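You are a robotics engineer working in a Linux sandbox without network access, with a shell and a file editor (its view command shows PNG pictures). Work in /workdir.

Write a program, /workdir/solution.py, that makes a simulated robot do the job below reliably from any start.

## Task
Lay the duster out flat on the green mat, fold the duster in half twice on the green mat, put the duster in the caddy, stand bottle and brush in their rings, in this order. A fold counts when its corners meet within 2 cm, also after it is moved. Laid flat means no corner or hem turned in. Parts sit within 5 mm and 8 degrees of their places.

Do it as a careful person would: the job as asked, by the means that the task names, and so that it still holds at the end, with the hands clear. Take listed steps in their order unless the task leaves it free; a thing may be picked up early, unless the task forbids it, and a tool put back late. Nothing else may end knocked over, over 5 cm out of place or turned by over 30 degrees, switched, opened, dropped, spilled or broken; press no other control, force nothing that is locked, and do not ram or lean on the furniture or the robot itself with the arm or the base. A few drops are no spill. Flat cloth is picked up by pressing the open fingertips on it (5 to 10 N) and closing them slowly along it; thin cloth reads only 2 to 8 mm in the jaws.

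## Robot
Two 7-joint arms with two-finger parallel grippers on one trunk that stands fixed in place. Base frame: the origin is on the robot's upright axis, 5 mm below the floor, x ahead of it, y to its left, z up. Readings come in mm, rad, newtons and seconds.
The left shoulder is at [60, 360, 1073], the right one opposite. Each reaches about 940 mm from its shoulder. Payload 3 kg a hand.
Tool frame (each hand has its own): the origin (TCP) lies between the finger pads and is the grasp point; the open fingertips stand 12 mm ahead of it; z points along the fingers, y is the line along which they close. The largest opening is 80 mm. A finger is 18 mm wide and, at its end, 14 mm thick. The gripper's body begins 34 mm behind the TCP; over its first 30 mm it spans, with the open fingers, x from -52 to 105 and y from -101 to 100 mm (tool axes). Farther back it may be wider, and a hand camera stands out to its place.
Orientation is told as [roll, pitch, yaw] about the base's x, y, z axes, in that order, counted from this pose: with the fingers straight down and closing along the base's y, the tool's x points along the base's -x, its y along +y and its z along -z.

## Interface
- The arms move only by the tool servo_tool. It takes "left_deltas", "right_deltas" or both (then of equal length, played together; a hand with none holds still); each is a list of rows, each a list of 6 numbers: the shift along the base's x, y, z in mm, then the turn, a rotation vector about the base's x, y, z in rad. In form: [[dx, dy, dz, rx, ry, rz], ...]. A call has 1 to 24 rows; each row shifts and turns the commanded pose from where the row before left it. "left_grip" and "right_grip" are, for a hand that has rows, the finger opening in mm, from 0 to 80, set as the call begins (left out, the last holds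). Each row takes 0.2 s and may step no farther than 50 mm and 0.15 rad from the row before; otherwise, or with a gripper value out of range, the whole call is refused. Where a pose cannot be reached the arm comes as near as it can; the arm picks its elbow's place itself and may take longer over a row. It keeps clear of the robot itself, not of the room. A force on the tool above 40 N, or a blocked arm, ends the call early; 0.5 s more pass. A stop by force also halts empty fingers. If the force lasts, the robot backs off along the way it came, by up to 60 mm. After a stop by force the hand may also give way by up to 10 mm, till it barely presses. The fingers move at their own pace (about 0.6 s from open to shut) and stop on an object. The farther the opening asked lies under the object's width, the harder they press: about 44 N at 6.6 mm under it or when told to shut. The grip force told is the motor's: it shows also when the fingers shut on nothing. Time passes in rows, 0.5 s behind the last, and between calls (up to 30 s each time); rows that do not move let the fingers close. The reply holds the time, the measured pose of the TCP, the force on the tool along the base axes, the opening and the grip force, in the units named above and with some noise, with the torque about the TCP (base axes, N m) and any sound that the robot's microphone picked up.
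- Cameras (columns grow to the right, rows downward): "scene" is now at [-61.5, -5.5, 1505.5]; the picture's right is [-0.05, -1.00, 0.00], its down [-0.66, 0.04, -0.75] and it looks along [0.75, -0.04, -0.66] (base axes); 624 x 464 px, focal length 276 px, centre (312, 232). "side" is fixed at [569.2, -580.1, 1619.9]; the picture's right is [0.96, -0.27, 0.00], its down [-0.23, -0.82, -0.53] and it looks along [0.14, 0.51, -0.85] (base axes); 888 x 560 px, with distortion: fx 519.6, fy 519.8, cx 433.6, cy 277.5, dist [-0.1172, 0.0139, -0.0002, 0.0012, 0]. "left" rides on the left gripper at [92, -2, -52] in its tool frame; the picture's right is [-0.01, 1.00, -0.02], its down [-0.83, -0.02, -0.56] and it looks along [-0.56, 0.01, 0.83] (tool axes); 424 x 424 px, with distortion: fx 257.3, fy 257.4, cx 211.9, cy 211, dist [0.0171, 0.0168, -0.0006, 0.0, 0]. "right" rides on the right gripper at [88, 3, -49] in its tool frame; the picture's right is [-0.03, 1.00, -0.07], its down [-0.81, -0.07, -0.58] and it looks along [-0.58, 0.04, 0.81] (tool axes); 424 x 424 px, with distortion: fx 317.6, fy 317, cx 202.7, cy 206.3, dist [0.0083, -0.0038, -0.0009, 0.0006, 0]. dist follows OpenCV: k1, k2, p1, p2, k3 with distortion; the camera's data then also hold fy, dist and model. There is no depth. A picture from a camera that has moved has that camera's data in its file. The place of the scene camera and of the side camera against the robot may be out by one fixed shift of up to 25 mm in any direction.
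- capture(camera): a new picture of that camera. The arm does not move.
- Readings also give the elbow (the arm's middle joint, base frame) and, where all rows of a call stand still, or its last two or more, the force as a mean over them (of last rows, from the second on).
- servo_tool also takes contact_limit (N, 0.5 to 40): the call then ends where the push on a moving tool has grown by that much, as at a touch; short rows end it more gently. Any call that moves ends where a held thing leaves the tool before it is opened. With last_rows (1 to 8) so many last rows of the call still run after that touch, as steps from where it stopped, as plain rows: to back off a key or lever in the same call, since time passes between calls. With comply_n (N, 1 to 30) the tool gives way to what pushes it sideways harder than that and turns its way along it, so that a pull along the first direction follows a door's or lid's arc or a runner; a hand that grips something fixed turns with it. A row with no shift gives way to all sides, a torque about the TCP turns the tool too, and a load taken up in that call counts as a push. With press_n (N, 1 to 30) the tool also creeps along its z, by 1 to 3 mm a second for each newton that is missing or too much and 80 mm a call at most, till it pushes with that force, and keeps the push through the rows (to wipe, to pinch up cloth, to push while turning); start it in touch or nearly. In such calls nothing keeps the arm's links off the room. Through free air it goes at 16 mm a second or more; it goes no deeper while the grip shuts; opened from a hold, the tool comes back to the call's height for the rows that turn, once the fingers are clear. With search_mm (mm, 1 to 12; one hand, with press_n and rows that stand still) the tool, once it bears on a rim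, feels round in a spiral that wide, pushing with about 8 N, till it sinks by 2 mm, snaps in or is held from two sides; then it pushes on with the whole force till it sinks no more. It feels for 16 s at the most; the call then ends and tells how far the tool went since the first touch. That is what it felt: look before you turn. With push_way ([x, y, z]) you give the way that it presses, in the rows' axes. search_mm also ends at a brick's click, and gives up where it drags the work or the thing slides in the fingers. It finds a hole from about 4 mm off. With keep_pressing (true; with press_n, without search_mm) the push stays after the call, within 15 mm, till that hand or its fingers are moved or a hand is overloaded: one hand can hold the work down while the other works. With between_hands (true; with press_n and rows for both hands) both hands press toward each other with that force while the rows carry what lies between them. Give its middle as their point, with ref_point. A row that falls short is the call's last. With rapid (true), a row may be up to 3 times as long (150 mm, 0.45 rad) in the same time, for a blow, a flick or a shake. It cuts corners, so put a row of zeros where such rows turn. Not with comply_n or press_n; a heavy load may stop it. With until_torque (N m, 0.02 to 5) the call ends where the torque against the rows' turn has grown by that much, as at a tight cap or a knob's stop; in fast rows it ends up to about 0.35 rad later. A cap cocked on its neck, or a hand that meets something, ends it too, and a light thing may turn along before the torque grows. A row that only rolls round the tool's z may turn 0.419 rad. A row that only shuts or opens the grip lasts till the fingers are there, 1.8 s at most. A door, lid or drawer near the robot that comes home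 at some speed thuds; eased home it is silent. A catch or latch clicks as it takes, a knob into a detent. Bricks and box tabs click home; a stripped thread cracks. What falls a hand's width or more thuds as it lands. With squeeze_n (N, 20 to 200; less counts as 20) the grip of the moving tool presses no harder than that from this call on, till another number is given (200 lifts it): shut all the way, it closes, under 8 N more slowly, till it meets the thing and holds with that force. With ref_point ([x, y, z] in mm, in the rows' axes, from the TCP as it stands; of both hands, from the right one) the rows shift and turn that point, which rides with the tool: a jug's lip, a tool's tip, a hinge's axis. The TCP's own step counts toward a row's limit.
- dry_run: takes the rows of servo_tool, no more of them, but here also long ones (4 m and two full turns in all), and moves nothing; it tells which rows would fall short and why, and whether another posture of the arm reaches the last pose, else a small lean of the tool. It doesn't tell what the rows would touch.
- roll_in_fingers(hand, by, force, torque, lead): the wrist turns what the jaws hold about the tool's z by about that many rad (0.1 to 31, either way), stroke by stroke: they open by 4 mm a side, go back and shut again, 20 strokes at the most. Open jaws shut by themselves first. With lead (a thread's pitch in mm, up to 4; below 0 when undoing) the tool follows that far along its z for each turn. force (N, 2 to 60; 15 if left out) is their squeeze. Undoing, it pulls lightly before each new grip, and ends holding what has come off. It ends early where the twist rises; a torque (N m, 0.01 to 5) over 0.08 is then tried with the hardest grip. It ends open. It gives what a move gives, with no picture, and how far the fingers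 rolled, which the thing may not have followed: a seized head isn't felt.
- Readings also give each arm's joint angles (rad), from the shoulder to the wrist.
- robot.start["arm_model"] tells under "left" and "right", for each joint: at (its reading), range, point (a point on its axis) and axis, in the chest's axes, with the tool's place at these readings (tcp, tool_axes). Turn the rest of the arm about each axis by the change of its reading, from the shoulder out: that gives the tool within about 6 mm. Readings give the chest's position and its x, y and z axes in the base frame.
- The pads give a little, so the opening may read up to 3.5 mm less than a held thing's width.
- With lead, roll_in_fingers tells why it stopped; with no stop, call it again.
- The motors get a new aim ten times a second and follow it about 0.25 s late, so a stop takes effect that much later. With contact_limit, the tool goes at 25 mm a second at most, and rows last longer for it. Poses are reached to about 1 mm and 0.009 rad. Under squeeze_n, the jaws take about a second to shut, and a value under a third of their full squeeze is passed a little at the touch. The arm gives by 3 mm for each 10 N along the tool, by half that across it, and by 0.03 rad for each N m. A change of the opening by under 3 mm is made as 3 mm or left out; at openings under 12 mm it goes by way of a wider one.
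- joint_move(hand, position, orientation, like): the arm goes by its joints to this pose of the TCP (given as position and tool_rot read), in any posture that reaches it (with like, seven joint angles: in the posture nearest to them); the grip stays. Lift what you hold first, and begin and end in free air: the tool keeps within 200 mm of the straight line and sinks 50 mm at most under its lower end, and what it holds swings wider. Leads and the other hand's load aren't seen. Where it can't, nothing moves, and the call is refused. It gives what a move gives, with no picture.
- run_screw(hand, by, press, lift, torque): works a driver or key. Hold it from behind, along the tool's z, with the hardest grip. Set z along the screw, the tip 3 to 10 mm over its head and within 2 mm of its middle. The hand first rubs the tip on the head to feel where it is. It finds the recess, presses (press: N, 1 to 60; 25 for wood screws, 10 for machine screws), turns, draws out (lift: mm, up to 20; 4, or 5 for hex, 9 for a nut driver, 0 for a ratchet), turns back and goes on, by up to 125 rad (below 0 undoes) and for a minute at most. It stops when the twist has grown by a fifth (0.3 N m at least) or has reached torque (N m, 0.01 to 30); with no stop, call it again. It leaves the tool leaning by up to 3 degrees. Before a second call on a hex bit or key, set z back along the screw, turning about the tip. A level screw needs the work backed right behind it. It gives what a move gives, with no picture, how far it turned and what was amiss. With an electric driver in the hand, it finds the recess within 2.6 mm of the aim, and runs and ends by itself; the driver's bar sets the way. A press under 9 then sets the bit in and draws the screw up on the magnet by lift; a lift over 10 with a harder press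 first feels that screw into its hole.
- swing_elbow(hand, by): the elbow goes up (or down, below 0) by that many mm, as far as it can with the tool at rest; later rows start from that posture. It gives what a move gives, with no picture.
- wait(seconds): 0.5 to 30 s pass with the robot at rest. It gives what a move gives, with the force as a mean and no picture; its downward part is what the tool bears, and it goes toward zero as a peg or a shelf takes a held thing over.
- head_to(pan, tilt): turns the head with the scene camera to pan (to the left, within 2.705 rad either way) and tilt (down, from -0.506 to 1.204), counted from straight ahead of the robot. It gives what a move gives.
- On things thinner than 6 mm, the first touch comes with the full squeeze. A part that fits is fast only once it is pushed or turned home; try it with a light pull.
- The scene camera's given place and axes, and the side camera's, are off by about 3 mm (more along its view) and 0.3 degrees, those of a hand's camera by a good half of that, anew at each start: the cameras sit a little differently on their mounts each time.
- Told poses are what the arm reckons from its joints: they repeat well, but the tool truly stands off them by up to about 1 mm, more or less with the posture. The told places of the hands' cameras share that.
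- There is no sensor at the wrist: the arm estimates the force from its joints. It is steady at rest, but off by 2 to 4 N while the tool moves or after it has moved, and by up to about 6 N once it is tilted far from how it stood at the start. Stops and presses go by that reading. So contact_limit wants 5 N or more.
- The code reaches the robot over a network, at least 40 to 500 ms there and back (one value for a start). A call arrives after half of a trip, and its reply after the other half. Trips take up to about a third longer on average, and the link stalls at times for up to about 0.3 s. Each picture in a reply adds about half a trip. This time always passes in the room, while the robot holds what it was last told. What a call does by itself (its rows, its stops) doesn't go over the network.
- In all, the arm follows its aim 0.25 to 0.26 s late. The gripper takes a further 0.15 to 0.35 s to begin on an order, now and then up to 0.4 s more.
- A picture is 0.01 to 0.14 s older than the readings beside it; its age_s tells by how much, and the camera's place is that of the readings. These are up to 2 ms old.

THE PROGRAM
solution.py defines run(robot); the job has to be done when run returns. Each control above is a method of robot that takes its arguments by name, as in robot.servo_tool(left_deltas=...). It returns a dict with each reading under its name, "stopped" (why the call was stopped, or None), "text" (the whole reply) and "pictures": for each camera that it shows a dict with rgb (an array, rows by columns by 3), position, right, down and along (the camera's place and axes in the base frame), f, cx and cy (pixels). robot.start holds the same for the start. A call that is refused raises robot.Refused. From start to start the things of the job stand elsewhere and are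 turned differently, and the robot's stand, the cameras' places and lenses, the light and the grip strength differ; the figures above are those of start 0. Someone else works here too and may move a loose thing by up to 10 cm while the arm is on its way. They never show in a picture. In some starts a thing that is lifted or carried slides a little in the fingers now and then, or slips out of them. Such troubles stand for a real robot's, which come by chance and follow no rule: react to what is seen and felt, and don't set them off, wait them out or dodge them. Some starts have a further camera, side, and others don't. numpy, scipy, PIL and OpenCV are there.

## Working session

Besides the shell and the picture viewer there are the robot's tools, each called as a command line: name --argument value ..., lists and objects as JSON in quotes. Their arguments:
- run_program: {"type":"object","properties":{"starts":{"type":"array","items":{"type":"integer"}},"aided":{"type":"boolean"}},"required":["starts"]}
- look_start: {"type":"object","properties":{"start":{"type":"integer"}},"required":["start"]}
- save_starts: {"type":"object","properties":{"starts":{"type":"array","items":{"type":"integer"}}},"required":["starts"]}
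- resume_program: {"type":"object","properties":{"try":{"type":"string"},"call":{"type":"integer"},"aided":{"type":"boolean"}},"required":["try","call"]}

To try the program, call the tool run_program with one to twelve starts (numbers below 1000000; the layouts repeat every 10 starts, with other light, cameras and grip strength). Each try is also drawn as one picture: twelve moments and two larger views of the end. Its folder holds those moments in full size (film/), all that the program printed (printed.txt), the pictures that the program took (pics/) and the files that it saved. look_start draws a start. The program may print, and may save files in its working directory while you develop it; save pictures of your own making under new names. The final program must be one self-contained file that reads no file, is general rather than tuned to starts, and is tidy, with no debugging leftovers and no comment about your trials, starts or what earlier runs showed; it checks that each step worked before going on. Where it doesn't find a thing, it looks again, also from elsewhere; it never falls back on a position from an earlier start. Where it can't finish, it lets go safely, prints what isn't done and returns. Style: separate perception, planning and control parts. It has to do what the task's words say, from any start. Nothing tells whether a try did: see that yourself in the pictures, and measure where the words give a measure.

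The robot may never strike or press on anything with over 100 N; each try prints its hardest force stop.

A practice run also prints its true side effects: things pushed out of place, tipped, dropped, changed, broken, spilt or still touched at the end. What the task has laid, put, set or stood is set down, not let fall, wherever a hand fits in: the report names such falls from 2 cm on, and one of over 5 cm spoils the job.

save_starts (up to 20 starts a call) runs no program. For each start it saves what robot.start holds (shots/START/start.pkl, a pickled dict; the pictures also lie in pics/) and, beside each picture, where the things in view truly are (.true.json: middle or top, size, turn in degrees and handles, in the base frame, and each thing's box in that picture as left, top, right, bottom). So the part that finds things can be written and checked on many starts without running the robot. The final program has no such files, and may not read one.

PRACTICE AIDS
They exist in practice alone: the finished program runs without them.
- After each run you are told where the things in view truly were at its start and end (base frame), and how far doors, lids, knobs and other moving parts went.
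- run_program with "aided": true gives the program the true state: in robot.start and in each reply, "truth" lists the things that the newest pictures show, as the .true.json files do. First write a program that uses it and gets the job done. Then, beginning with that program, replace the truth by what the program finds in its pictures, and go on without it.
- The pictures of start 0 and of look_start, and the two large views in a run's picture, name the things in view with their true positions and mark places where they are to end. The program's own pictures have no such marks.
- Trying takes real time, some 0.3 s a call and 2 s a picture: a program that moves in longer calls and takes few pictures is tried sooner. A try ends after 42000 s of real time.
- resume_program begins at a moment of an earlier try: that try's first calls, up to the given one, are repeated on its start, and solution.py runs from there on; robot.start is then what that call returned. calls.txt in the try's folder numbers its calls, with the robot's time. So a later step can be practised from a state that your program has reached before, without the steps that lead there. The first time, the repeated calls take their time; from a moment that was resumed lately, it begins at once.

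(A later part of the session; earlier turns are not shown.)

run_program --starts '[240,241,242,243,244,245,246,247,248,249]'

```text
start 240: the program ran to its end; ended at 602 s after 269 calls; force stops 0; side effects: none; picture: runs/075_start240/film.png
truly, at the start (base frame, mm): duster middle [757.0, -393.0, 763.0], its own corners [[747.0, -414.0, 747.0], [868.0, -434.0, 748.0], [732.0, -291.0, 749.0], [609.0, -460.0, 749.0]], 36% lying open; green mat top [772.0, -140.0, 745.0], turned -85.0 degrees; caddy top [666.0, 158.0, 749.0], turned -84.0 degrees; caddy middle [706.0, 162.0, 765.0], turned -84.0 degrees; shelf cleaner bottle middle [794.0, 369.0, 816.0], turned -98.0 degrees; round shelf brush middle [667.0, 312.0, 793.0], turned -75.0 degrees
truly, at the end (base frame, mm): duster middle [674.0, 161.0, 762.0], its own corners [[608.0, 76.0, 757.0], [615.0, 79.0, 752.0], [618.0, 81.0, 768.0], [602.0, 85.0, 765.0]], 24% lying open; green mat top [772.0, -140.0, 745.0], turned -85.0 degrees; caddy top [666.0, 158.0, 749.0], turned -84.0 degrees; caddy middle [706.0, 162.0, 765.0], turned -84.0 degrees; shelf cleaner bottle middle [803.0, 221.0, 820.0], turned -109.0 degrees; round shelf brush middle [813.0, 122.0, 797.0], turned -82.0 degrees
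truly, parts that move: ceiling light switch turns from -7 (shut) to 7 (open) degrees: 7 at the start, 7 to 7 on the way, 7 at the end; shelf light switch turns from -7 (shut) to 7 (open) degrees: 7 at the start, 7 to 7 on the way, 7 at the end

start 241: the program ran to its end; ended at 571 s after 256 calls; force stops 0; side effects: none; picture: runs/075_start241/film.png
truly, at the start (base frame, mm): duster middle [824.0, -272.0, 763.0], its own corners [[815.0, -294.0, 745.0], [937.0, -311.0, 745.0], [765.0, -173.0, 747.0], [689.0, -323.0, 748.0]], 32% lying open; green mat top [754.0, 8.0, 742.0], turned -80.0 degrees; caddy top [721.0, 304.0, 746.0], turned -60.0 degrees; caddy middle [756.0, 324.0, 762.0], turned -60.0 degrees; shelf cleaner bottle middle [732.0, 487.0, 813.0], turned -61.0 degrees; round shelf brush middle [619.0, 444.0, 790.0], turned -88.0 degrees
truly, at the end (base frame, mm): duster middle [719.0, 303.0, 760.0], its own corners [[684.0, 201.0, 758.0], [687.0, 205.0, 749.0], [699.0, 201.0, 766.0], [687.0, 199.0, 765.0]], 26% lying open; green mat top [754.0, 8.0, 742.0], turned -80.0 degrees; caddy top [721.0, 303.0, 746.0], turned -60.0 degrees; caddy middle [755.0, 323.0, 762.0], turned -60.0 degrees; shelf cleaner bottle middle [818.0, 418.0, 817.0], turned -90.0 degrees; round shelf brush middle [869.0, 331.0, 794.0], turned -84.0 degrees; shelf light switch middle [741.0, -610.0, 1145.0], turned to 7.0 degrees (shut -7.0, open 7.0); ceiling light switch middle [768.0, -605.0, 1145.0], turned to 7.0 degrees (shut -7.0, open 7.0)
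truly, parts that move: shelf light switch turns from -7 (shut) to 7 (open) degrees: 7 at the start, 7 to 7 on the way, 7 at the end; ceiling light switch turns from -7 (shut) to 7 (open) degrees: 7 at the start, 7 to 7 on the way, 7 at the end

start 242: the program ran to its end; ended at 613 s after 278 calls; force stops 0; side effects: none; picture: runs/075_start242/film.png
truly, at the start (base frame, mm): duster middle [795.0, -375.0, 764.0], its own corners [[777.0, -391.0, 747.0], [872.0, -480.0, 748.0], [825.0, -267.0, 749.0], [646.0, -338.0, 750.0]], 34% lying open; green mat top [766.0, -156.0, 745.0], turned -94.0 degrees; caddy top [714.0, 167.0, 749.0], turned -95.0 degrees; caddy middle [754.0, 163.0, 765.0], turned -95.0 degrees; shelf cleaner bottle middle [860.0, 314.0, 816.0], turned -81.0 degrees; round shelf brush middle [728.0, 339.0, 793.0], turned -88.0 degrees
truly, at the end (base frame, mm): duster middle [713.0, 163.0, 763.0], its own corners [[630.0, 95.0, 759.0], [640.0, 96.0, 752.0], [632.0, 96.0, 772.0], [627.0, 96.0, 767.0]], 25% lying open; green mat top [766.0, -156.0, 745.0], turned -94.0 degrees; caddy top [714.0, 167.0, 749.0], turned -95.0 degrees; caddy middle [754.0, 163.0, 765.0], turned -95.0 degrees; shelf cleaner bottle middle [861.0, 204.0, 820.0], turned -89.0 degrees; round shelf brush middle [851.0, 103.0, 797.0], turned -107.0 degrees; shelf light switch middle [598.0, -751.0, 1148.0], turned to 7.0 degrees (shut -7.0, open 7.0); ceiling light switch middle [625.0, -753.0, 1148.0], turned to 7.0 degrees (shut -7.0, open 7.0)
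truly, parts that move: shelf light switch turns from -7 (shut) to 7 (open) degrees: 7 at the start, 7 to 7 on the way, 7 at the end; ceiling light switch turns from -7 (shut) to 7 (open) degrees: 7 at the start, 7 to 7 on the way, 7 at the end

start 243: the program ran to its end; ended at 820 s after 342 calls; force stops 0; side effects: none; picture: runs/075_start243/film.png
truly, at the start (base frame, mm): duster middle [597.0, -685.0, 766.0], its own corners [[579.0, -695.0, 751.0], [664.0, -781.0, 749.0], [639.0, -544.0, 752.0], [443.0, -654.0, 751.0]], 34% lying open; green mat top [666.0, -400.0, 747.0], turned -98.0 degrees; caddy top [678.0, -126.0, 751.0], turned -76.0 degrees; caddy middle [716.0, -116.0, 767.0], turned -76.0 degrees; shelf cleaner bottle middle [786.0, 93.0, 818.0], turned -71.0 degrees; round shelf brush middle [681.0, 102.0, 795.0], turned -79.0 degrees
truly, at the end (base frame, mm): duster middle [682.0, -122.0, 765.0], its own corners [[598.0, -73.0, 759.0], [595.0, -70.0, 753.0], [586.0, -81.0, 770.0], [586.0, -68.0, 766.0]], 25% lying open; green mat top [666.0, -400.0, 747.0], turned -98.0 degrees; caddy top [678.0, -126.0, 751.0], turned -76.0 degrees; caddy middle [716.0, -116.0, 767.0], turned -76.0 degrees; shelf cleaner bottle middle [804.0, -43.0, 822.0], turned -76.0 degrees; round shelf brush middle [830.0, -141.0, 799.0], turned -91.0 degrees
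truly, parts that move: ceiling light switch turns from -7 (shut) to 7 (open) degrees: 7 at the start, 7 to 7 on the way, 7 at the end; shelf light switch turns from -7 (shut) to 7 (open) degrees: 7 at the start, 7 to 7 on the way, 7 at the end

start 244: the program ran to its end; ended at 667 s after 275 calls; force stops 0; side effects: none; picture: runs/075_start244/film.png
truly, at the start (base frame, mm): duster middle [687.0, -403.0, 756.0], its own corners [[671.0, -418.0, 742.0], [751.0, -511.0, 742.0], [724.0, -240.0, 744.0], [542.0, -360.0, 743.0]], 42% lying open; green mat top [748.0, -194.0, 739.0], turned -96.0 degrees; caddy top [718.0, 86.0, 743.0], turned -72.0 degrees; caddy middle [756.0, 99.0, 759.0], turned -72.0 degrees; shelf cleaner bottle middle [854.0, 301.0, 810.0], turned -112.0 degrees; round shelf brush middle [746.0, 310.0, 787.0], turned -135.0 degrees
truly, at the end (base frame, mm): duster middle [724.0, 89.0, 757.0], its own corners [[678.0, -4.0, 750.0], [682.0, 4.0, 746.0], [681.0, -4.0, 762.0], [664.0, -8.0, 755.0]], 25% lying open; green mat top [748.0, -194.0, 739.0], turned -96.0 degrees; caddy top [718.0, 86.0, 743.0], turned -72.0 degrees; caddy middle [756.0, 99.0, 759.0], turned -72.0 degrees; shelf cleaner bottle middle [838.0, 177.0, 814.0], turned -121.0 degrees; round shelf brush middle [869.0, 81.0, 791.0], turned -121.0 degrees; shelf light switch middle [558.0, -782.0, 1142.0], turned to 7.0 degrees (shut -7.0, open 7.0); ceiling light switch middle [584.0, -785.0, 1142.0], turned to 7.0 degrees (shut -7.0, open 7.0)
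truly, parts that move: shelf light switch turns from -7 (shut) to 7 (open) degrees: 7 at the start, 7 to 7 on the way, 7 at the end; ceiling light switch turns from -7 (shut) to 7 (open) degrees: 7 at the start, 7 to 7 on the way, 7 at the end

start 245: the program ran to its end; ended at 713 s after 289 calls; force stops 0; side effects: none; picture: runs/075_start245/film.png
truly, at the start (base frame, mm): duster middle [831.0, -393.0, 756.0], its own corners [[811.0, -406.0, 739.0], [896.0, -488.0, 739.0], [844.0, -273.0, 741.0], [685.0, -360.0, 741.0]], 33% lying open; green mat top [770.0, -208.0, 736.0], turned -89.0 degrees; caddy top [757.0, 81.0, 740.0], turned -79.0 degrees; caddy middle [796.0, 88.0, 756.0], turned -79.0 degrees; shelf cleaner bottle middle [813.0, 277.0, 807.0], turned -110.0 degrees; round shelf brush middle [689.0, 265.0, 784.0], turned -75.0 degrees
truly, at the end (base frame, mm): duster middle [754.0, 86.0, 753.0], its own corners [[689.0, 9.0, 750.0], [688.0, 0.0, 743.0], [699.0, 8.0, 761.0], [689.0, 10.0, 757.0]], 24% lying open; green mat top [770.0, -208.0, 736.0], turned -89.0 degrees; caddy top [757.0, 81.0, 740.0], turned -79.0 degrees; caddy middle [796.0, 88.0, 756.0], turned -79.0 degrees; shelf cleaner bottle middle [887.0, 158.0, 811.0], turned -117.0 degrees; round shelf brush middle [905.0, 61.0, 788.0], turned -74.0 degrees
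truly, parts that move: ceiling light switch turns from -7 (shut) to 7 (open) degrees: 7 at the start, 7 to 7 on the way, 7 at the end; shelf light switch turns from -7 (shut) to 7 (open) degrees: 7 at the start, 7 to 7 on the way, 7 at the end

start 246: the program ran to its end; ended at 563 s after 240 calls; force stops 0; side effects: none; picture: runs/075_start246/film.png
truly, at the start (base frame, mm): duster middle [766.0, -407.0, 751.0], its own corners [[746.0, -419.0, 734.0], [843.0, -494.0, 734.0], [769.0, -278.0, 735.0], [605.0, -402.0, 736.0]], 34% lying open; green mat top [775.0, -153.0, 731.0], turned -90.0 degrees; caddy top [710.0, 172.0, 735.0], turned -90.0 degrees; caddy middle [750.0, 172.0, 751.0], turned -90.0 degrees; shelf cleaner bottle middle [845.0, 347.0, 802.0], turned -115.0 degrees; round shelf brush middle [703.0, 339.0, 779.0], turned -67.0 degrees
truly, at the end (base frame, mm): duster middle [708.0, 173.0, 749.0], its own corners [[626.0, 100.0, 746.0], [637.0, 101.0, 738.0], [635.0, 100.0, 756.0], [625.0, 104.0, 754.0]], 25% lying open; green mat top [775.0, -153.0, 731.0], turned -90.0 degrees; caddy top [710.0, 172.0, 735.0], turned -90.0 degrees; caddy middle [750.0, 172.0, 751.0], turned -90.0 degrees; shelf cleaner bottle middle [854.0, 221.0, 806.0], turned -124.0 degrees; round shelf brush middle [853.0, 121.0, 783.0], turned -85.0 degrees; shelf light switch middle [650.0, -758.0, 1134.0], turned to 7.0 degrees (shut -7.0, open 7.0)
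truly, parts that move: shelf light switch turns from -7 (shut) to 7 (open) degrees: 7 at the start, 7 to 7 on the way, 7 at the end; ceiling light switch turns from -7 (shut) to 7 (open) degrees: 7 at the start, 7 to 7 on the way, 7 at the end

start 247: the program ran to its end; ended at 767 s after 366 calls; force stops 0; side effects: none; picture: runs/075_start247/film.png
truly, at the start (base frame, mm): duster middle [817.0, -388.0, 759.0], its own corners [[807.0, -412.0, 742.0], [927.0, -447.0, 742.0], [790.0, -278.0, 744.0], [664.0, -430.0, 744.0]], 35% lying open; green mat top [762.0, -110.0, 740.0], turned -84.0 degrees; caddy top [655.0, 175.0, 743.0], turned -81.0 degrees; caddy middle [694.0, 181.0, 759.0], turned -81.0 degrees; shelf cleaner bottle middle [783.0, 353.0, 810.0], turned -99.0 degrees; round shelf brush middle [634.0, 378.0, 787.0], turned -112.0 degrees
truly, at the end (base frame, mm): duster middle [649.0, 184.0, 759.0], its own corners [[582.0, 102.0, 754.0], [588.0, 103.0, 746.0], [593.0, 105.0, 764.0], [582.0, 108.0, 761.0]], 24% lying open; green mat top [762.0, -110.0, 740.0], turned -84.0 degrees; caddy top [655.0, 175.0, 743.0], turned -81.0 degrees; caddy middle [694.0, 181.0, 759.0], turned -81.0 degrees; shelf cleaner bottle middle [788.0, 245.0, 814.0], turned -107.0 degrees; round shelf brush middle [802.0, 147.0, 791.0], turned -124.0 degrees; shelf light switch middle [700.0, -725.0, 1142.0], turned to 7.0 degrees (shut -7.0, open 7.0)
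truly, parts that move: shelf light switch turns from -7 (shut) to 7 (open) degrees: 7 at the start, 7 to 7 on the way, 7 at the end; ceiling light switch turns from -7 (shut) to 7 (open) degrees: 7 at the start, 7 to 7 on the way, 7 at the end

start 248: the program ran to its end; ended at 603 s after 231 calls; force stops 0; side effects: none; picture: runs/075_start248/film.png
truly, at the start (base frame, mm): duster middle [813.0, -329.0, 762.0], its own corners [[803.0, -354.0, 745.0], [920.0, -368.0, 745.0], [783.0, -219.0, 746.0], [662.0, -387.0, 747.0]], 35% lying open; green mat top [752.0, -72.0, 742.0], turned -85.0 degrees; caddy top [723.0, 235.0, 746.0], turned -83.0 degrees; caddy middle [763.0, 240.0, 762.0], turned -83.0 degrees; shelf cleaner bottle middle [771.0, 434.0, 813.0], turned -61.0 degrees; round shelf brush middle [642.0, 387.0, 790.0], turned -78.0 degrees
truly, at the end (base frame, mm): duster middle [725.0, 239.0, 760.0], its own corners [[662.0, 158.0, 755.0], [666.0, 157.0, 749.0], [666.0, 153.0, 766.0], [650.0, 154.0, 762.0]], 27% lying open; green mat top [752.0, -72.0, 742.0], turned -85.0 degrees; caddy top [723.0, 235.0, 746.0], turned -83.0 degrees; caddy middle [763.0, 240.0, 762.0], turned -83.0 degrees; shelf cleaner bottle middle [858.0, 303.0, 817.0], turned -71.0 degrees; round shelf brush middle [872.0, 203.0, 794.0], turned -94.0 degrees; shelf light switch middle [682.0, -686.0, 1145.0], turned to 7.0 degrees (shut -7.0, open 7.0); ceiling light switch middle [709.0, -684.0, 1145.0], turned to 7.0 degrees (shut -7.0, open 7.0)
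truly, parts that move: shelf light switch turns from -7 (shut) to 7 (open) degrees: 7 at the start, 7 to 7 on the way, 7 at the end; ceiling light switch turns from -7 (shut) to 7 (open) degrees: 7 at the start, 7 to 7 on the way, 7 at the end

start 249: the program ran to its end; ended at 596 s after 242 calls; force stops 0; side effects: none; picture: runs/075_start249/film.png
truly, at the start (base frame, mm): duster middle [689.0, -484.0, 767.0], its own corners [[679.0, -502.0, 752.0], [801.0, -534.0, 752.0], [644.0, -389.0, 752.0], [542.0, -527.0, 754.0]], 34% lying open; green mat top [719.0, -251.0, 749.0], turned -100.0 degrees; caddy top [740.0, 66.0, 753.0], turned -107.0 degrees; caddy middle [778.0, 54.0, 769.0], turned -107.0 degrees; shelf cleaner bottle middle [866.0, 224.0, 820.0], turned -104.0 degrees; round shelf brush middle [769.0, 231.0, 797.0], turned -86.0 degrees
truly, at the end (base frame, mm): duster middle [742.0, 71.0, 767.0], its own corners [[648.0, 22.0, 766.0], [651.0, 23.0, 756.0], [652.0, 21.0, 775.0], [642.0, 30.0, 773.0]], 26% lying open; green mat top [719.0, -251.0, 749.0], turned -100.0 degrees; caddy top [740.0, 66.0, 753.0], turned -107.0 degrees; caddy middle [778.0, 54.0, 769.0], turned -107.0 degrees; shelf cleaner bottle middle [891.0, 72.0, 824.0], turned -113.0 degrees; round shelf brush middle [861.0, -23.0, 801.0], turned -99.0 degrees; shelf light switch middle [492.0, -825.0, 1152.0], turned to 7.0 degrees (shut -7.0, open 7.0); ceiling light switch middle [519.0, -830.0, 1152.0], turned to 7.0 degrees (shut -7.0, open 7.0)
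truly, parts that move: shelf light switch turns from -7 (shut) to 7 (open) degrees: 7 at the start, 7 to 7 on the way, 7 at the end; ceiling light switch turns from -7 (shut) to 7 (open) degrees: 7 at the start, 7 to 7 on the way, 7 at the end
```

```bash
cd /workdir; cmp solution.py tmp/final_075.py && echo same; ls runs | tail -15; for d in runs/075_*; do echo "== $d"; cat $d/printed.txt | tail -8; done; cat dev/ev.py
```

```text
same
070_start235
071_start235
072_start235
073_start235
074_start235
075_start240
075_start241
075_start242
075_start243
075_start244
075_start245
075_start246
075_start247
075_start248
075_start249
== runs/075_start240
== runs/075_start241
== runs/075_start242
== runs/075_start243
== runs/075_start244
== runs/075_start245
== runs/075_start246
== runs/075_start247
== runs/075_start248
== runs/075_start249
import numpy as np
from scipy.spatial.distance import cdist
def ev(s,mid,C,top,cad,yaw,b,r):
    C=np.array(C,float).reshape(4,3); a=np.radians(yaw+90); R=np.array([[np.cos(a),-np.sin(a)],[np.sin(a),np.cos(a)]])
    o=[np.linalg.norm(np.array(p[:2])-cad[:2]-R@(103,k*50)) for p,k in ((b,1),(r,-1))]
    print(s,'gap level %.1f  3D %.1f'%(cdist(C[:,:2],C[:,:2]).max(),cdist(C,C).max()),'3D pairs 01,23,03,12',[round(float(np.linalg.norm(C[i]-C[j]))) for i,j in ((0,1),(2,3),(0,3),(1,2))],'duster off %.1f'%np.linalg.norm(np.subtract(mid,top)),'bottle %.1f brush %.1f'%tuple(o),'z',b[2]-cad[2],r[2]-cad[2])
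```

```bash
cd /workdir; ls runs/075_start244; ls runs/075_start244/film; ls dev; cat dev/dec.py | head -60
```

```text
calls.txt
film
film.png
pics
printed.txt
solution.py
00_0s.png
01_32s.png
02_58s.png
03_83s.png
04_119s.png
05_175s.png
06_250s.png
07_348s.png
08_443s.png
09_529s.png
10_583s.png
11_667s.png
base.py
build.py
cal1.py
cal2.py
cv.py
dec.py
dec1.py
dec10.py
dec11.py
dec12.py
dec13.py
dec14.py
dec2.py
dec3.py
dec4.py
dec5.py
dec6.py
dec7.py
dec8.py
dec9.py
e1.py
e10.py
e11.py
e12.py
e13.py
e2.py
e3.py
e4.py
e5.py
e6.py
e7.py
e8.py
e9.py
ed.py
ev.py
f1.py
f1opts.py
f2.py
fit.py
fp.py
fs.py
hv.py
hv2.py
hv3.py
hv4.py
kin.py
l13.sh
lc.py
lg.sh
lib.py
m2.py
mk12.py
mkset.py
mont.py
mp.py
nc.py
nc2.py
nc3.py
pat.py
reach.py
reg.py
reg1.py
reg2.py
reg3.py
reg4.py
reg5.py
rs.py
show.py
sp.py
sq.py
st.py
stv.py
t10.py
t11.py
t9.py
tail.py
test_plan.py
test_static.py
v13.sh
x1.py
x10.py
x11.py
x12.py
x13.py
x2.py
x3.py
x4.py
x5.py
x6.py
x7.py
x8.py
x9.py
z.py
import sys; sys.path.insert(0,'/workdir/dev')
from rs import *
R=list(recs([a for a in sys.argv[1:] if a[0]!='-'])); P=(lambda *a:None) if '-q' in sys.argv else print
def loc(q,h,n):
    p,A=q['pose'][h]; d=(q['C'][n]-p); nn=A[:,1]*np.sign(A[0,1]); w=np.cross([0,1,0],nn); return np.array([-d@w, abs(d[1])])
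def stat(T): print('mean',I(np.mean(T,0))); print('sd',np.std(T,0))
T=[]
for s,r in R:
    if 'fold1' not in r: continue
    for k,(h,n,f) in enumerate((('right',0,1),('left',3,2))):
        M,E,F=(r[x] for x in ('miss1','release1','fold1')); p=E['pose'][h][0]
        row=[*loc(E,h,n),M['seen'][h][0]-M['C'][f,0],*M['misses'][k],*np.diff([q['C'][f,0] for q in (M,E,F)]),F['C'][n,0]-p[0],*(F['C'][n]-F['C'][f])]; T.append(row)
        P(s,J(E,h),'held',I(row[:2]),'err',I(row[2]),'miss',I(row[3:5]),'drag',I(row[5:7]),'t-x',I(row[7]),'gap',I(row[8:]))
stat(T); T=[]
for s,r in R:
    if 'fold2' not in r: continue
    h='right'; S0,M,E,F=(r[x] for x in ('scoop2','miss2','release2','fold2')); p=E['pose'][h][0]; far=lambda q:q['C'][[0,1],:2].mean(0)
    row=[*(loc(S0,h,3)+loc(S0,h,2))/2,*(M['seen']['left']-far(M)),*M['misses'][0],*np.diff([far(q)[0] for q in (M,E,F)]),*(F['C'][[2,3]].mean(0)-p)[:2],*stk(F)[[0,3,2],:2].ravel()]; T.append(row)
    P(s,J(E,h)[2:],'held',I(row[:2]),'err',I(row[2:4]),'miss',I(row[4:6]),'drag',I(row[6:8]),'t-x',I(row[8:10]),'|',S(F))
stat(T); T=[]
for s,r in R:
    if 'bay' not in r: continue
    d=lambda a,b:(stk(r[a])-stk(r[b]))[[0,3,2],:2].ravel(); T.append([*d('bay','fold2'),*stk(r['bay'])[[0,3,2],:2].ravel()])
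    P(s,'edge',I(d('edge4','fold2')),'stow',I(d('bay','edge4')),'| bay',S(r['bay']),'off',I(r['bay']['off']),f"{r['bay']['yaw']:+.2f}")
stat(T)
```

```bash
cd /workdir; for d in runs/075_*; do echo "$d $(wc -l < $d/calls.txt) pics $(ls $d/pics | wc -l)"; done; head -30 runs/075_start247/calls.txt | cut -c1-220; ls -la runs/075_start247/pics | tail -8; tail -60 runs/075_start247/calls.txt | cut -c1-200
```

```text
runs/075_start240 269 pics 130
runs/075_start241 256 pics 128
runs/075_start242 278 pics 132
runs/075_start243 342 pics 158
runs/075_start244 275 pics 140
runs/075_start245 289 pics 138
runs/075_start246 240 pics 124
runs/075_start247 366 pics 152
runs/075_start248 231 pics 124
runs/075_start249 242 pics 124
1 1.8 s servo_tool
2 4.0 s servo_tool
3 5.1 s head_to
4 5.1 s capture
5 5.3 s capture
6 9.6 s servo_tool
7 9.7 s capture
8 12.5 s servo_tool
9 12.6 s capture
10 17.4 s servo_tool
11 18.5 s servo_tool
12 22.5 s servo_tool
13 23.6 s servo_tool
14 27.4 s servo_tool
15 28.5 s servo_tool
16 31.9 s servo_tool
17 32.9 s head_to
18 33.0 s capture
19 33.1 s capture
20 36.8 s servo_tool
21 36.9 s capture
22 40.7 s servo_tool
23 41.7 s head_to
24 41.8 s capture
25 45.7 s servo_tool
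26 45.9 s capture
27 51.3 s servo_tool
28 51.4 s capture
29 57.2 s servo_tool
30 60.8 s servo_tool
-rw-r--r-- 1 agent agent    277 Jan  1  1970 403_left.json
-rw-r--r-- 1 agent agent 221860 Jan  1  1970 403_left.png
-rw-r--r-- 1 agent agent    276 Jan  1  1970 405_left.json
-rw-r--r-- 1 agent agent 225674 Jan  1  1970 405_left.png
-rw-r--r-- 1 agent agent    276 Jan  1  1970 407_left.json
-rw-r--r-- 1 agent agent 249612 Jan  1  1970 407_left.png
-rw-r--r-- 1 agent agent    278 Jan  1  1970 409_left.json
-rw-r--r-- 1 agent agent 245842 Jan  1  1970 409_left.png
307 647.5 s capture
308 649.9 s servo_tool
309 650.0 s capture
310 657.5 s servo_tool
311 657.6 s capture
312 659.9 s servo_tool
313 659.9 s capture
314 662.9 s servo_tool
315 664.7 s servo_tool
316 667.2 s servo_tool
317 671.8 s servo_tool
318 673.6 s servo_tool
319 675.5 s servo_tool
320 680.9 s servo_tool
321 682.2 s servo_tool
322 683.3 s head_to
323 683.4 s capture
324 687.4 s servo_tool
325 687.5 s capture
326 689.5 s servo_tool
327 689.5 s capture
328 691.8 s servo_tool
329 691.8 s capture
330 693.9 s servo_tool
331 693.9 s capture
332 701.0 s servo_tool
333 702.1 s head_to
334 702.1 s capture
335 706.0 s servo_tool
336 706.1 s capture
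337 709.3 s servo_tool
338 709.3 s capture
339 711.2 s servo_tool
340 711.3 s capture
341 713.3 s servo_tool
342 713.4 s capture
343 721.8 s servo_tool
344 721.9 s capture
345 724.1 s servo_tool
346 724.2 s capture
347 726.5 s servo_tool
348 728.5 s servo_tool
349 733.5 s servo_tool
350 738.0 s servo_tool
351 740.0 s servo_tool
352 742.1 s servo_tool
353 747.1 s servo_tool
354 748.2 s head_to
355 748.2 s capture
356 752.2 s servo_tool
357 752.2 s capture
358 753.8 s servo_tool
359 753.9 s capture
360 756.3 s servo_tool
361 756.3 s capture
362 757.8 s servo_tool
363 757.9 s capture
364 760.8 s servo_tool
365 761.9 s servo_tool
366 766.7 s servo_tool
```

View /workdir/runs/075_start244/film.png

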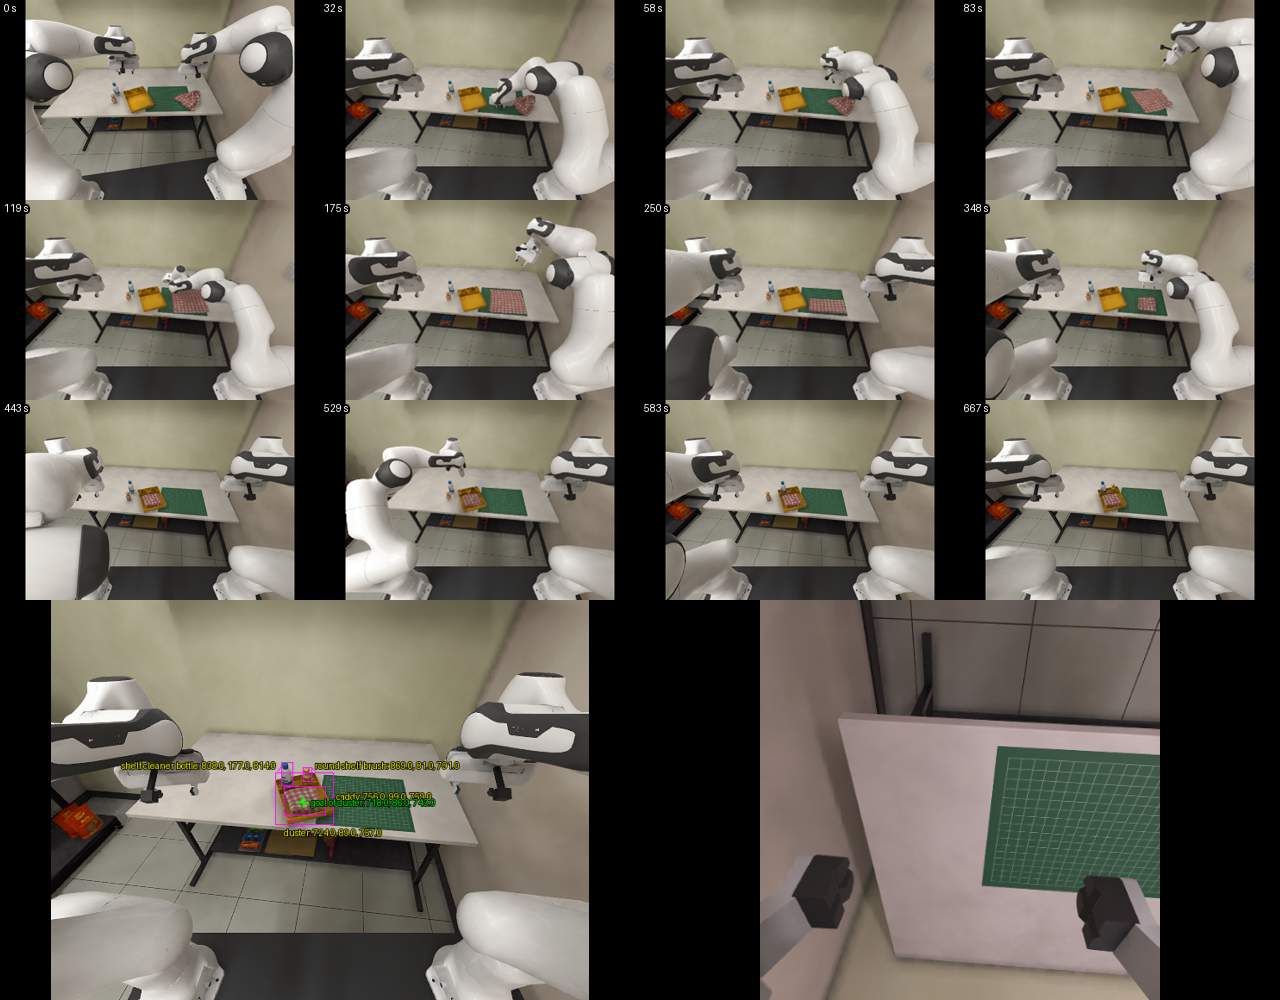

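View /workdir/runs/075_start247/film.png

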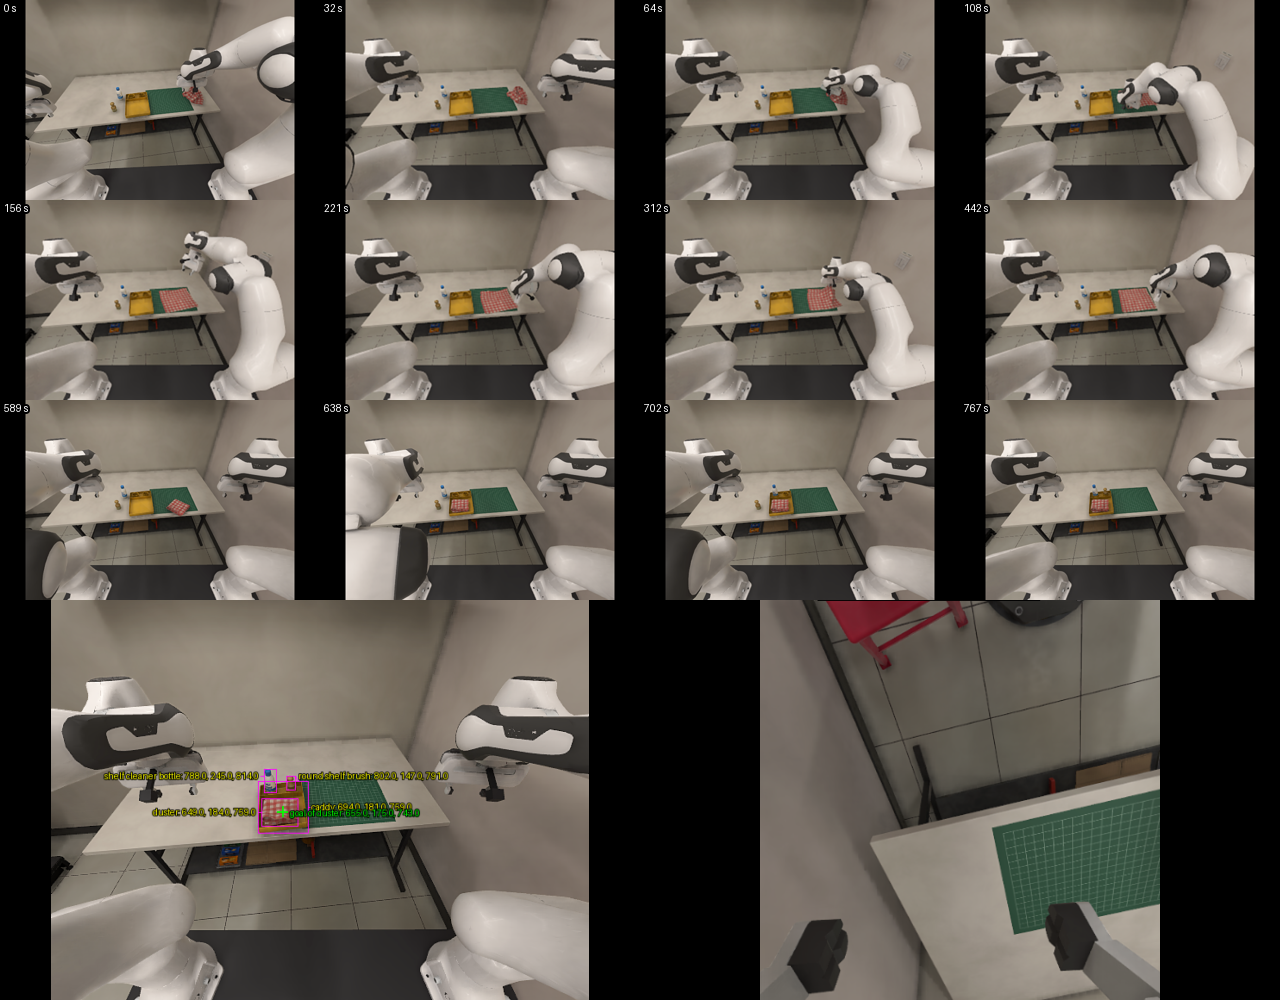

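View /workdir/runs/075_start243/film.png

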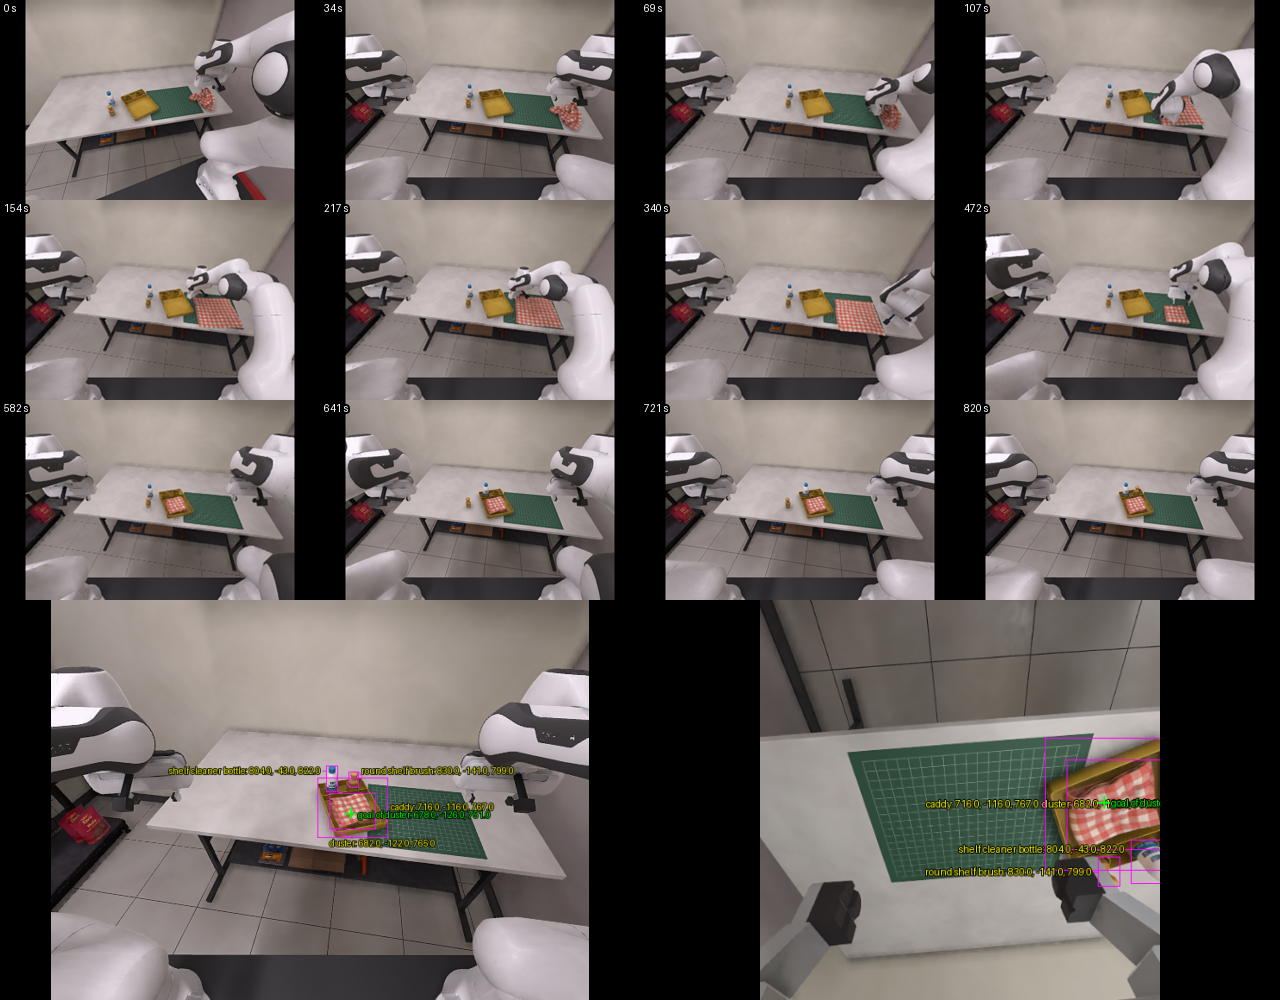

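```bash
cd /workdir; wc -l src/*; grep -n "^def \|^class \|    def " solution.py | sed -n '1,400p' | awk -F: '{printf "%s:%s; ", $1,$2}' | sed 's/  */ /g' | cut -c1-9000
```

```text
  172 src/p1_geometry.py
  465 src/p2_perception.py
  520 src/p3_planning.py
  144 src/p4_control.py
  582 src/p5_job.py
 1883 total
62:class Failure(Exception); 66:class Setback(Failure); 74:def length(vector); 78:def distance(points, others); 82:def unit(vector); 86:def at(point, height=0.0); 90:def heading(vector); 94:def towards(angle); 98:def wrap(angle, period=2 * np.pi); 102:def spin(points, angle); 107:def turn(axis, angle); 111:def upright(yaw); 116:def level_jaws(yaw, dip, skew, flip); 124:def shifted(pose, shift); 128:def raised(pose, height); 132:def box_points(xs, ys, zs); 136:def resampled(line, spacing); 142:def fit_line(points); 148:def crossing(first, second); 153:def off_line(points, line); 157:def girth(part, height); 162:class Frame; 165: def __init__(self, origin, yaw); 168: def from_base(self, point); 171: def to_base(self, point); 179:def table_white(rgb); 187:def colours(rgb, white); 193:class View; 196: def __init__(self, picture, frame, white, blockers=()); 205: def pixels(self, points); 219:class Chart; 222: def __init__(self, view, centre, half, height, cell=1.0); 232: def mask(self, colour); 242: def morph(self, mask, operation, radius); 247: def outlines(self, mask, least_area); 253: def inside(self, polygon); 257: def sample(self, layer, points); 260: def in_sight(self, points); 264: def scale(self, height); 268: def drawn(self, points, height); 273:def area(polygon); 277:def bounding_box(points); 284:def rectangle(place, half); 288:def spot_patch(view, colour, centre, half, height, least_area); 295:def mat_height(views, centre); 297: def mismatch(height, layer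, cell); 310:def find_mat(views, centre, height); 319:def find_table_edge(view, mat_half); 332:def register(view, table, near, half); 348:def find_ring(chart, near); 361:def fit_caddy(view, near); 372: def misfit(guess); 384:def find_caddy(view, near, known=None); 400:def moved_caddy(caddy, shift, angle); 406:def caddy_shadow(chart, caddy, margin); 412:def caddy_strayed(view, caddy); 419:def find_part(view, part, near, reach, caddy=None); 425: def misfit(centre, points); 440:def part_tint(view, part, spot); 446:class Likeness; 449: def __init__(self, view, part, tint); 466: def read(self, points); 470: def __call__(self, heads, axes); 485:def find_stance(views, part, tint, near, reach, certainty); 508:def stands_free(stance, caddy); 514:def duster_mask(chart, table); 528:def find_duster(views, table, near, half, height); 537:def find_corner(view, table, near, side, height); 550:def middle(outline); 555:def near_hem(outline, y); 561:def side_hem(outline, x, side); 566:def find_tips(outline, arm=22); 577:def four_tips(outline); 590:def square_yaw(corners); 595:class Quad; 601: def __init__(self, outline, yaw=0.0); 613: def fit_side(self, start, end); 620:def lies_flat(quad, table, slack); 628:def overhanging_centre(quad, half); 678:def finger_shapes(opening); 686:def held_at(pose, shape); 690:def backed_off(pose); 695:def withdrawn(pose); 699:def carried_over(pose, start, goal); 705:def shifted_plan(plan, shift); 709:def gap(points, box); 714:def between(start, goal); 720:def drawn_along(corners, index, goals); 732:def shortfalls(corners, targets); 738:def disorder(corners, targets); 743:def corner_tip(corners, index); 747:def best_plan(lay_out, choices, good_enough=np.inf); 760:class Arm; 765: def __init__(self, model, chest, frame); 777: def bearing(self, point); 780: def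 leaned(self, point, wanted); 789: def forward(self, angles); 800: def solve(self, goal, angles, rounds); 817: def trace(self, paths); 829: def limbs(self, postures); 835:class Planner; 838: def __init__(self, arms, edge); 842: def note_caddy(self, caddy); 849: def note_part(self, part, centre); 854: def clearance(self, pose, opening); 859: def rank(self, hand, options, opening); 871: def choose(self, hand, options, opening=WIDE_OPEN); 874: def choose_pair(self, options, opening); 891: def transit(self, hand, angles, goal, posture); 903: def lookout(self, hand, camera, target, half, slant=(0.0, 0.0)); 921: def watch(self, hand, camera, target, busy, slants); 927: def with_things(self, **changes); 932: def rest(self, hand); 938: def touching(self, hand, point, yaw, splay); 943: def strokes(self, hand, spots, turns, yaws, splay=0.0); 953: def stroke_pair(self, spots, turns); 959: def tug(self, tip, goal, inward, insets); 964: def lay_out(choice); 973: def spread_place(self, lane); 980: def within_tug(self, points); 983: def next_tug(self, corners, targets); 1001: def pluck(self, tip); 1006: def lay_out(hand); 1012: def shift_pack(self, start, goal); 1018: def shift_sheet(self, start, goal); 1022: def lay_out(ahead); 1029: def haul(self, corners, goals); 1034: def scoop(self, y, ply, skew, flip, onward=()); 1041: def folds(self, y, far_hem, ply); 1056: def fold_sheet(self, grips, far); 1058: def lay_out(x); 1065: def stow(self, hand, y, bay); 1075: def seats(self, hand, part, ring); 1085: def room_for_part(self, points); 1089: def carry_height(self, spots, radius=36.0); 1094: def stand(self, hand, part, spot, ring); 1109: def fallen_grips(self, part, stance, height, any_lean); 1127: def set_aside(self, hand, part, stance, height, lying); 1147: def rescue(self, part, stance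, tried); 1149: def lay_out(choice); 1165:class Rig; 1168: def __init__(self, robot, frame); 1174: def use_frame(self, frame); 1178: def arms(self); 1182: def pose(self, hand); 1186: def angles(self, hand); 1189: def opening(self, hand); 1192: def holds(self, hand); 1195: def resync(self, hands); 1198: def look(self, camera); 1205: def camera(self, hand); 1212: def order(self, control, **arguments); 1218: def servo(self, rows, grip, **options); 1226: def glide(self, paths, step=40.0, swing=0.14, grip=None, **options); 1244: def arrived(self, hand, goal, tolerance=8.0); 1249: def move(self, paths, **options); 1257: def pause(self, hands, rows, grip=None, **options); 1262: def rise(self, hands, height, **options); 1265: def take_posture(self, hand, pose, posture); 1271: def turn_head(self, pan, tilt); 1274: def press_down(self, poses, above, force); 1288: def lower(self, hand, goal); 1293: def insert(self, hand, goal); 1317:class Job; 1320: def __init__(self, robot); 1329: def approach(self, plan, grip=WIDE_OPEN, alone=True, stage=0); 1346: def park(self, hand); 1351: def view(self, hand, target, half, slant=(0.0, 0.0), height=0.0); 1355: def scan(self, name, colour, centre, half, height, least_area); 1366: def let_go(self); 1379: def persist(self, step, tries); 1391: def survey(self); 1410: def mat_frame(self, views, near, height); 1419: def feel_mat(self); 1429: def settle(self, frame, edge); 1433: def locate_caddy(self); 1444: def around_caddy(self); 1448: def locate_parts(self); 1462: def see_part(self, part, ring); 1482: def note_part(self, part, spot); 1486: def lane(self); 1493: def locate_duster(self); 1496: def see_duster(self, half, height, slants=((0.0, 0.0),)); 1513: def see_quad(self, half, ply, yaw=0.0); 1517: def check_fold(self, ply); 1524: def stroke(self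, plans, opening, above, force, step); 1534: def tug(self, plan); 1537: def pluck(self, plan); 1548: def slide_pack(self, start, goal); 1552: def draw_out(self); 1564: def spread(self); 1588: def scoop(self, plans, ply); 1601: def lay_hem(self, plans, shifts, ply); 1609: def corner_miss(self, hand, expected, height, by_grid=True); 1617: def tauten(self, plans); 1624: def haul_to_edge(self, grips); 1644: def fold_once(self); 1661: def bring_to_edge(self, angle, ply); 1676: def fold_twice(self); 1699: def stow(self); 1717: def follow_caddy(self, hand, poses, sighted); 1728: def check_bay(self); 1739: def grip_part(self, hand, part, width); 1744: def carry_part(self, hand, part, poses); 1753: def leave_part(self, hand, clear); 1757: def set_aside(self, part, stance, tried); 1770: def sight_ring(self, plan, ring); 1778: def sight_part(self, plan, part); 1786: def put_in_ring(self, part, ring); 1803: def stand_part(self, part); 1822:def run(robot); 
```

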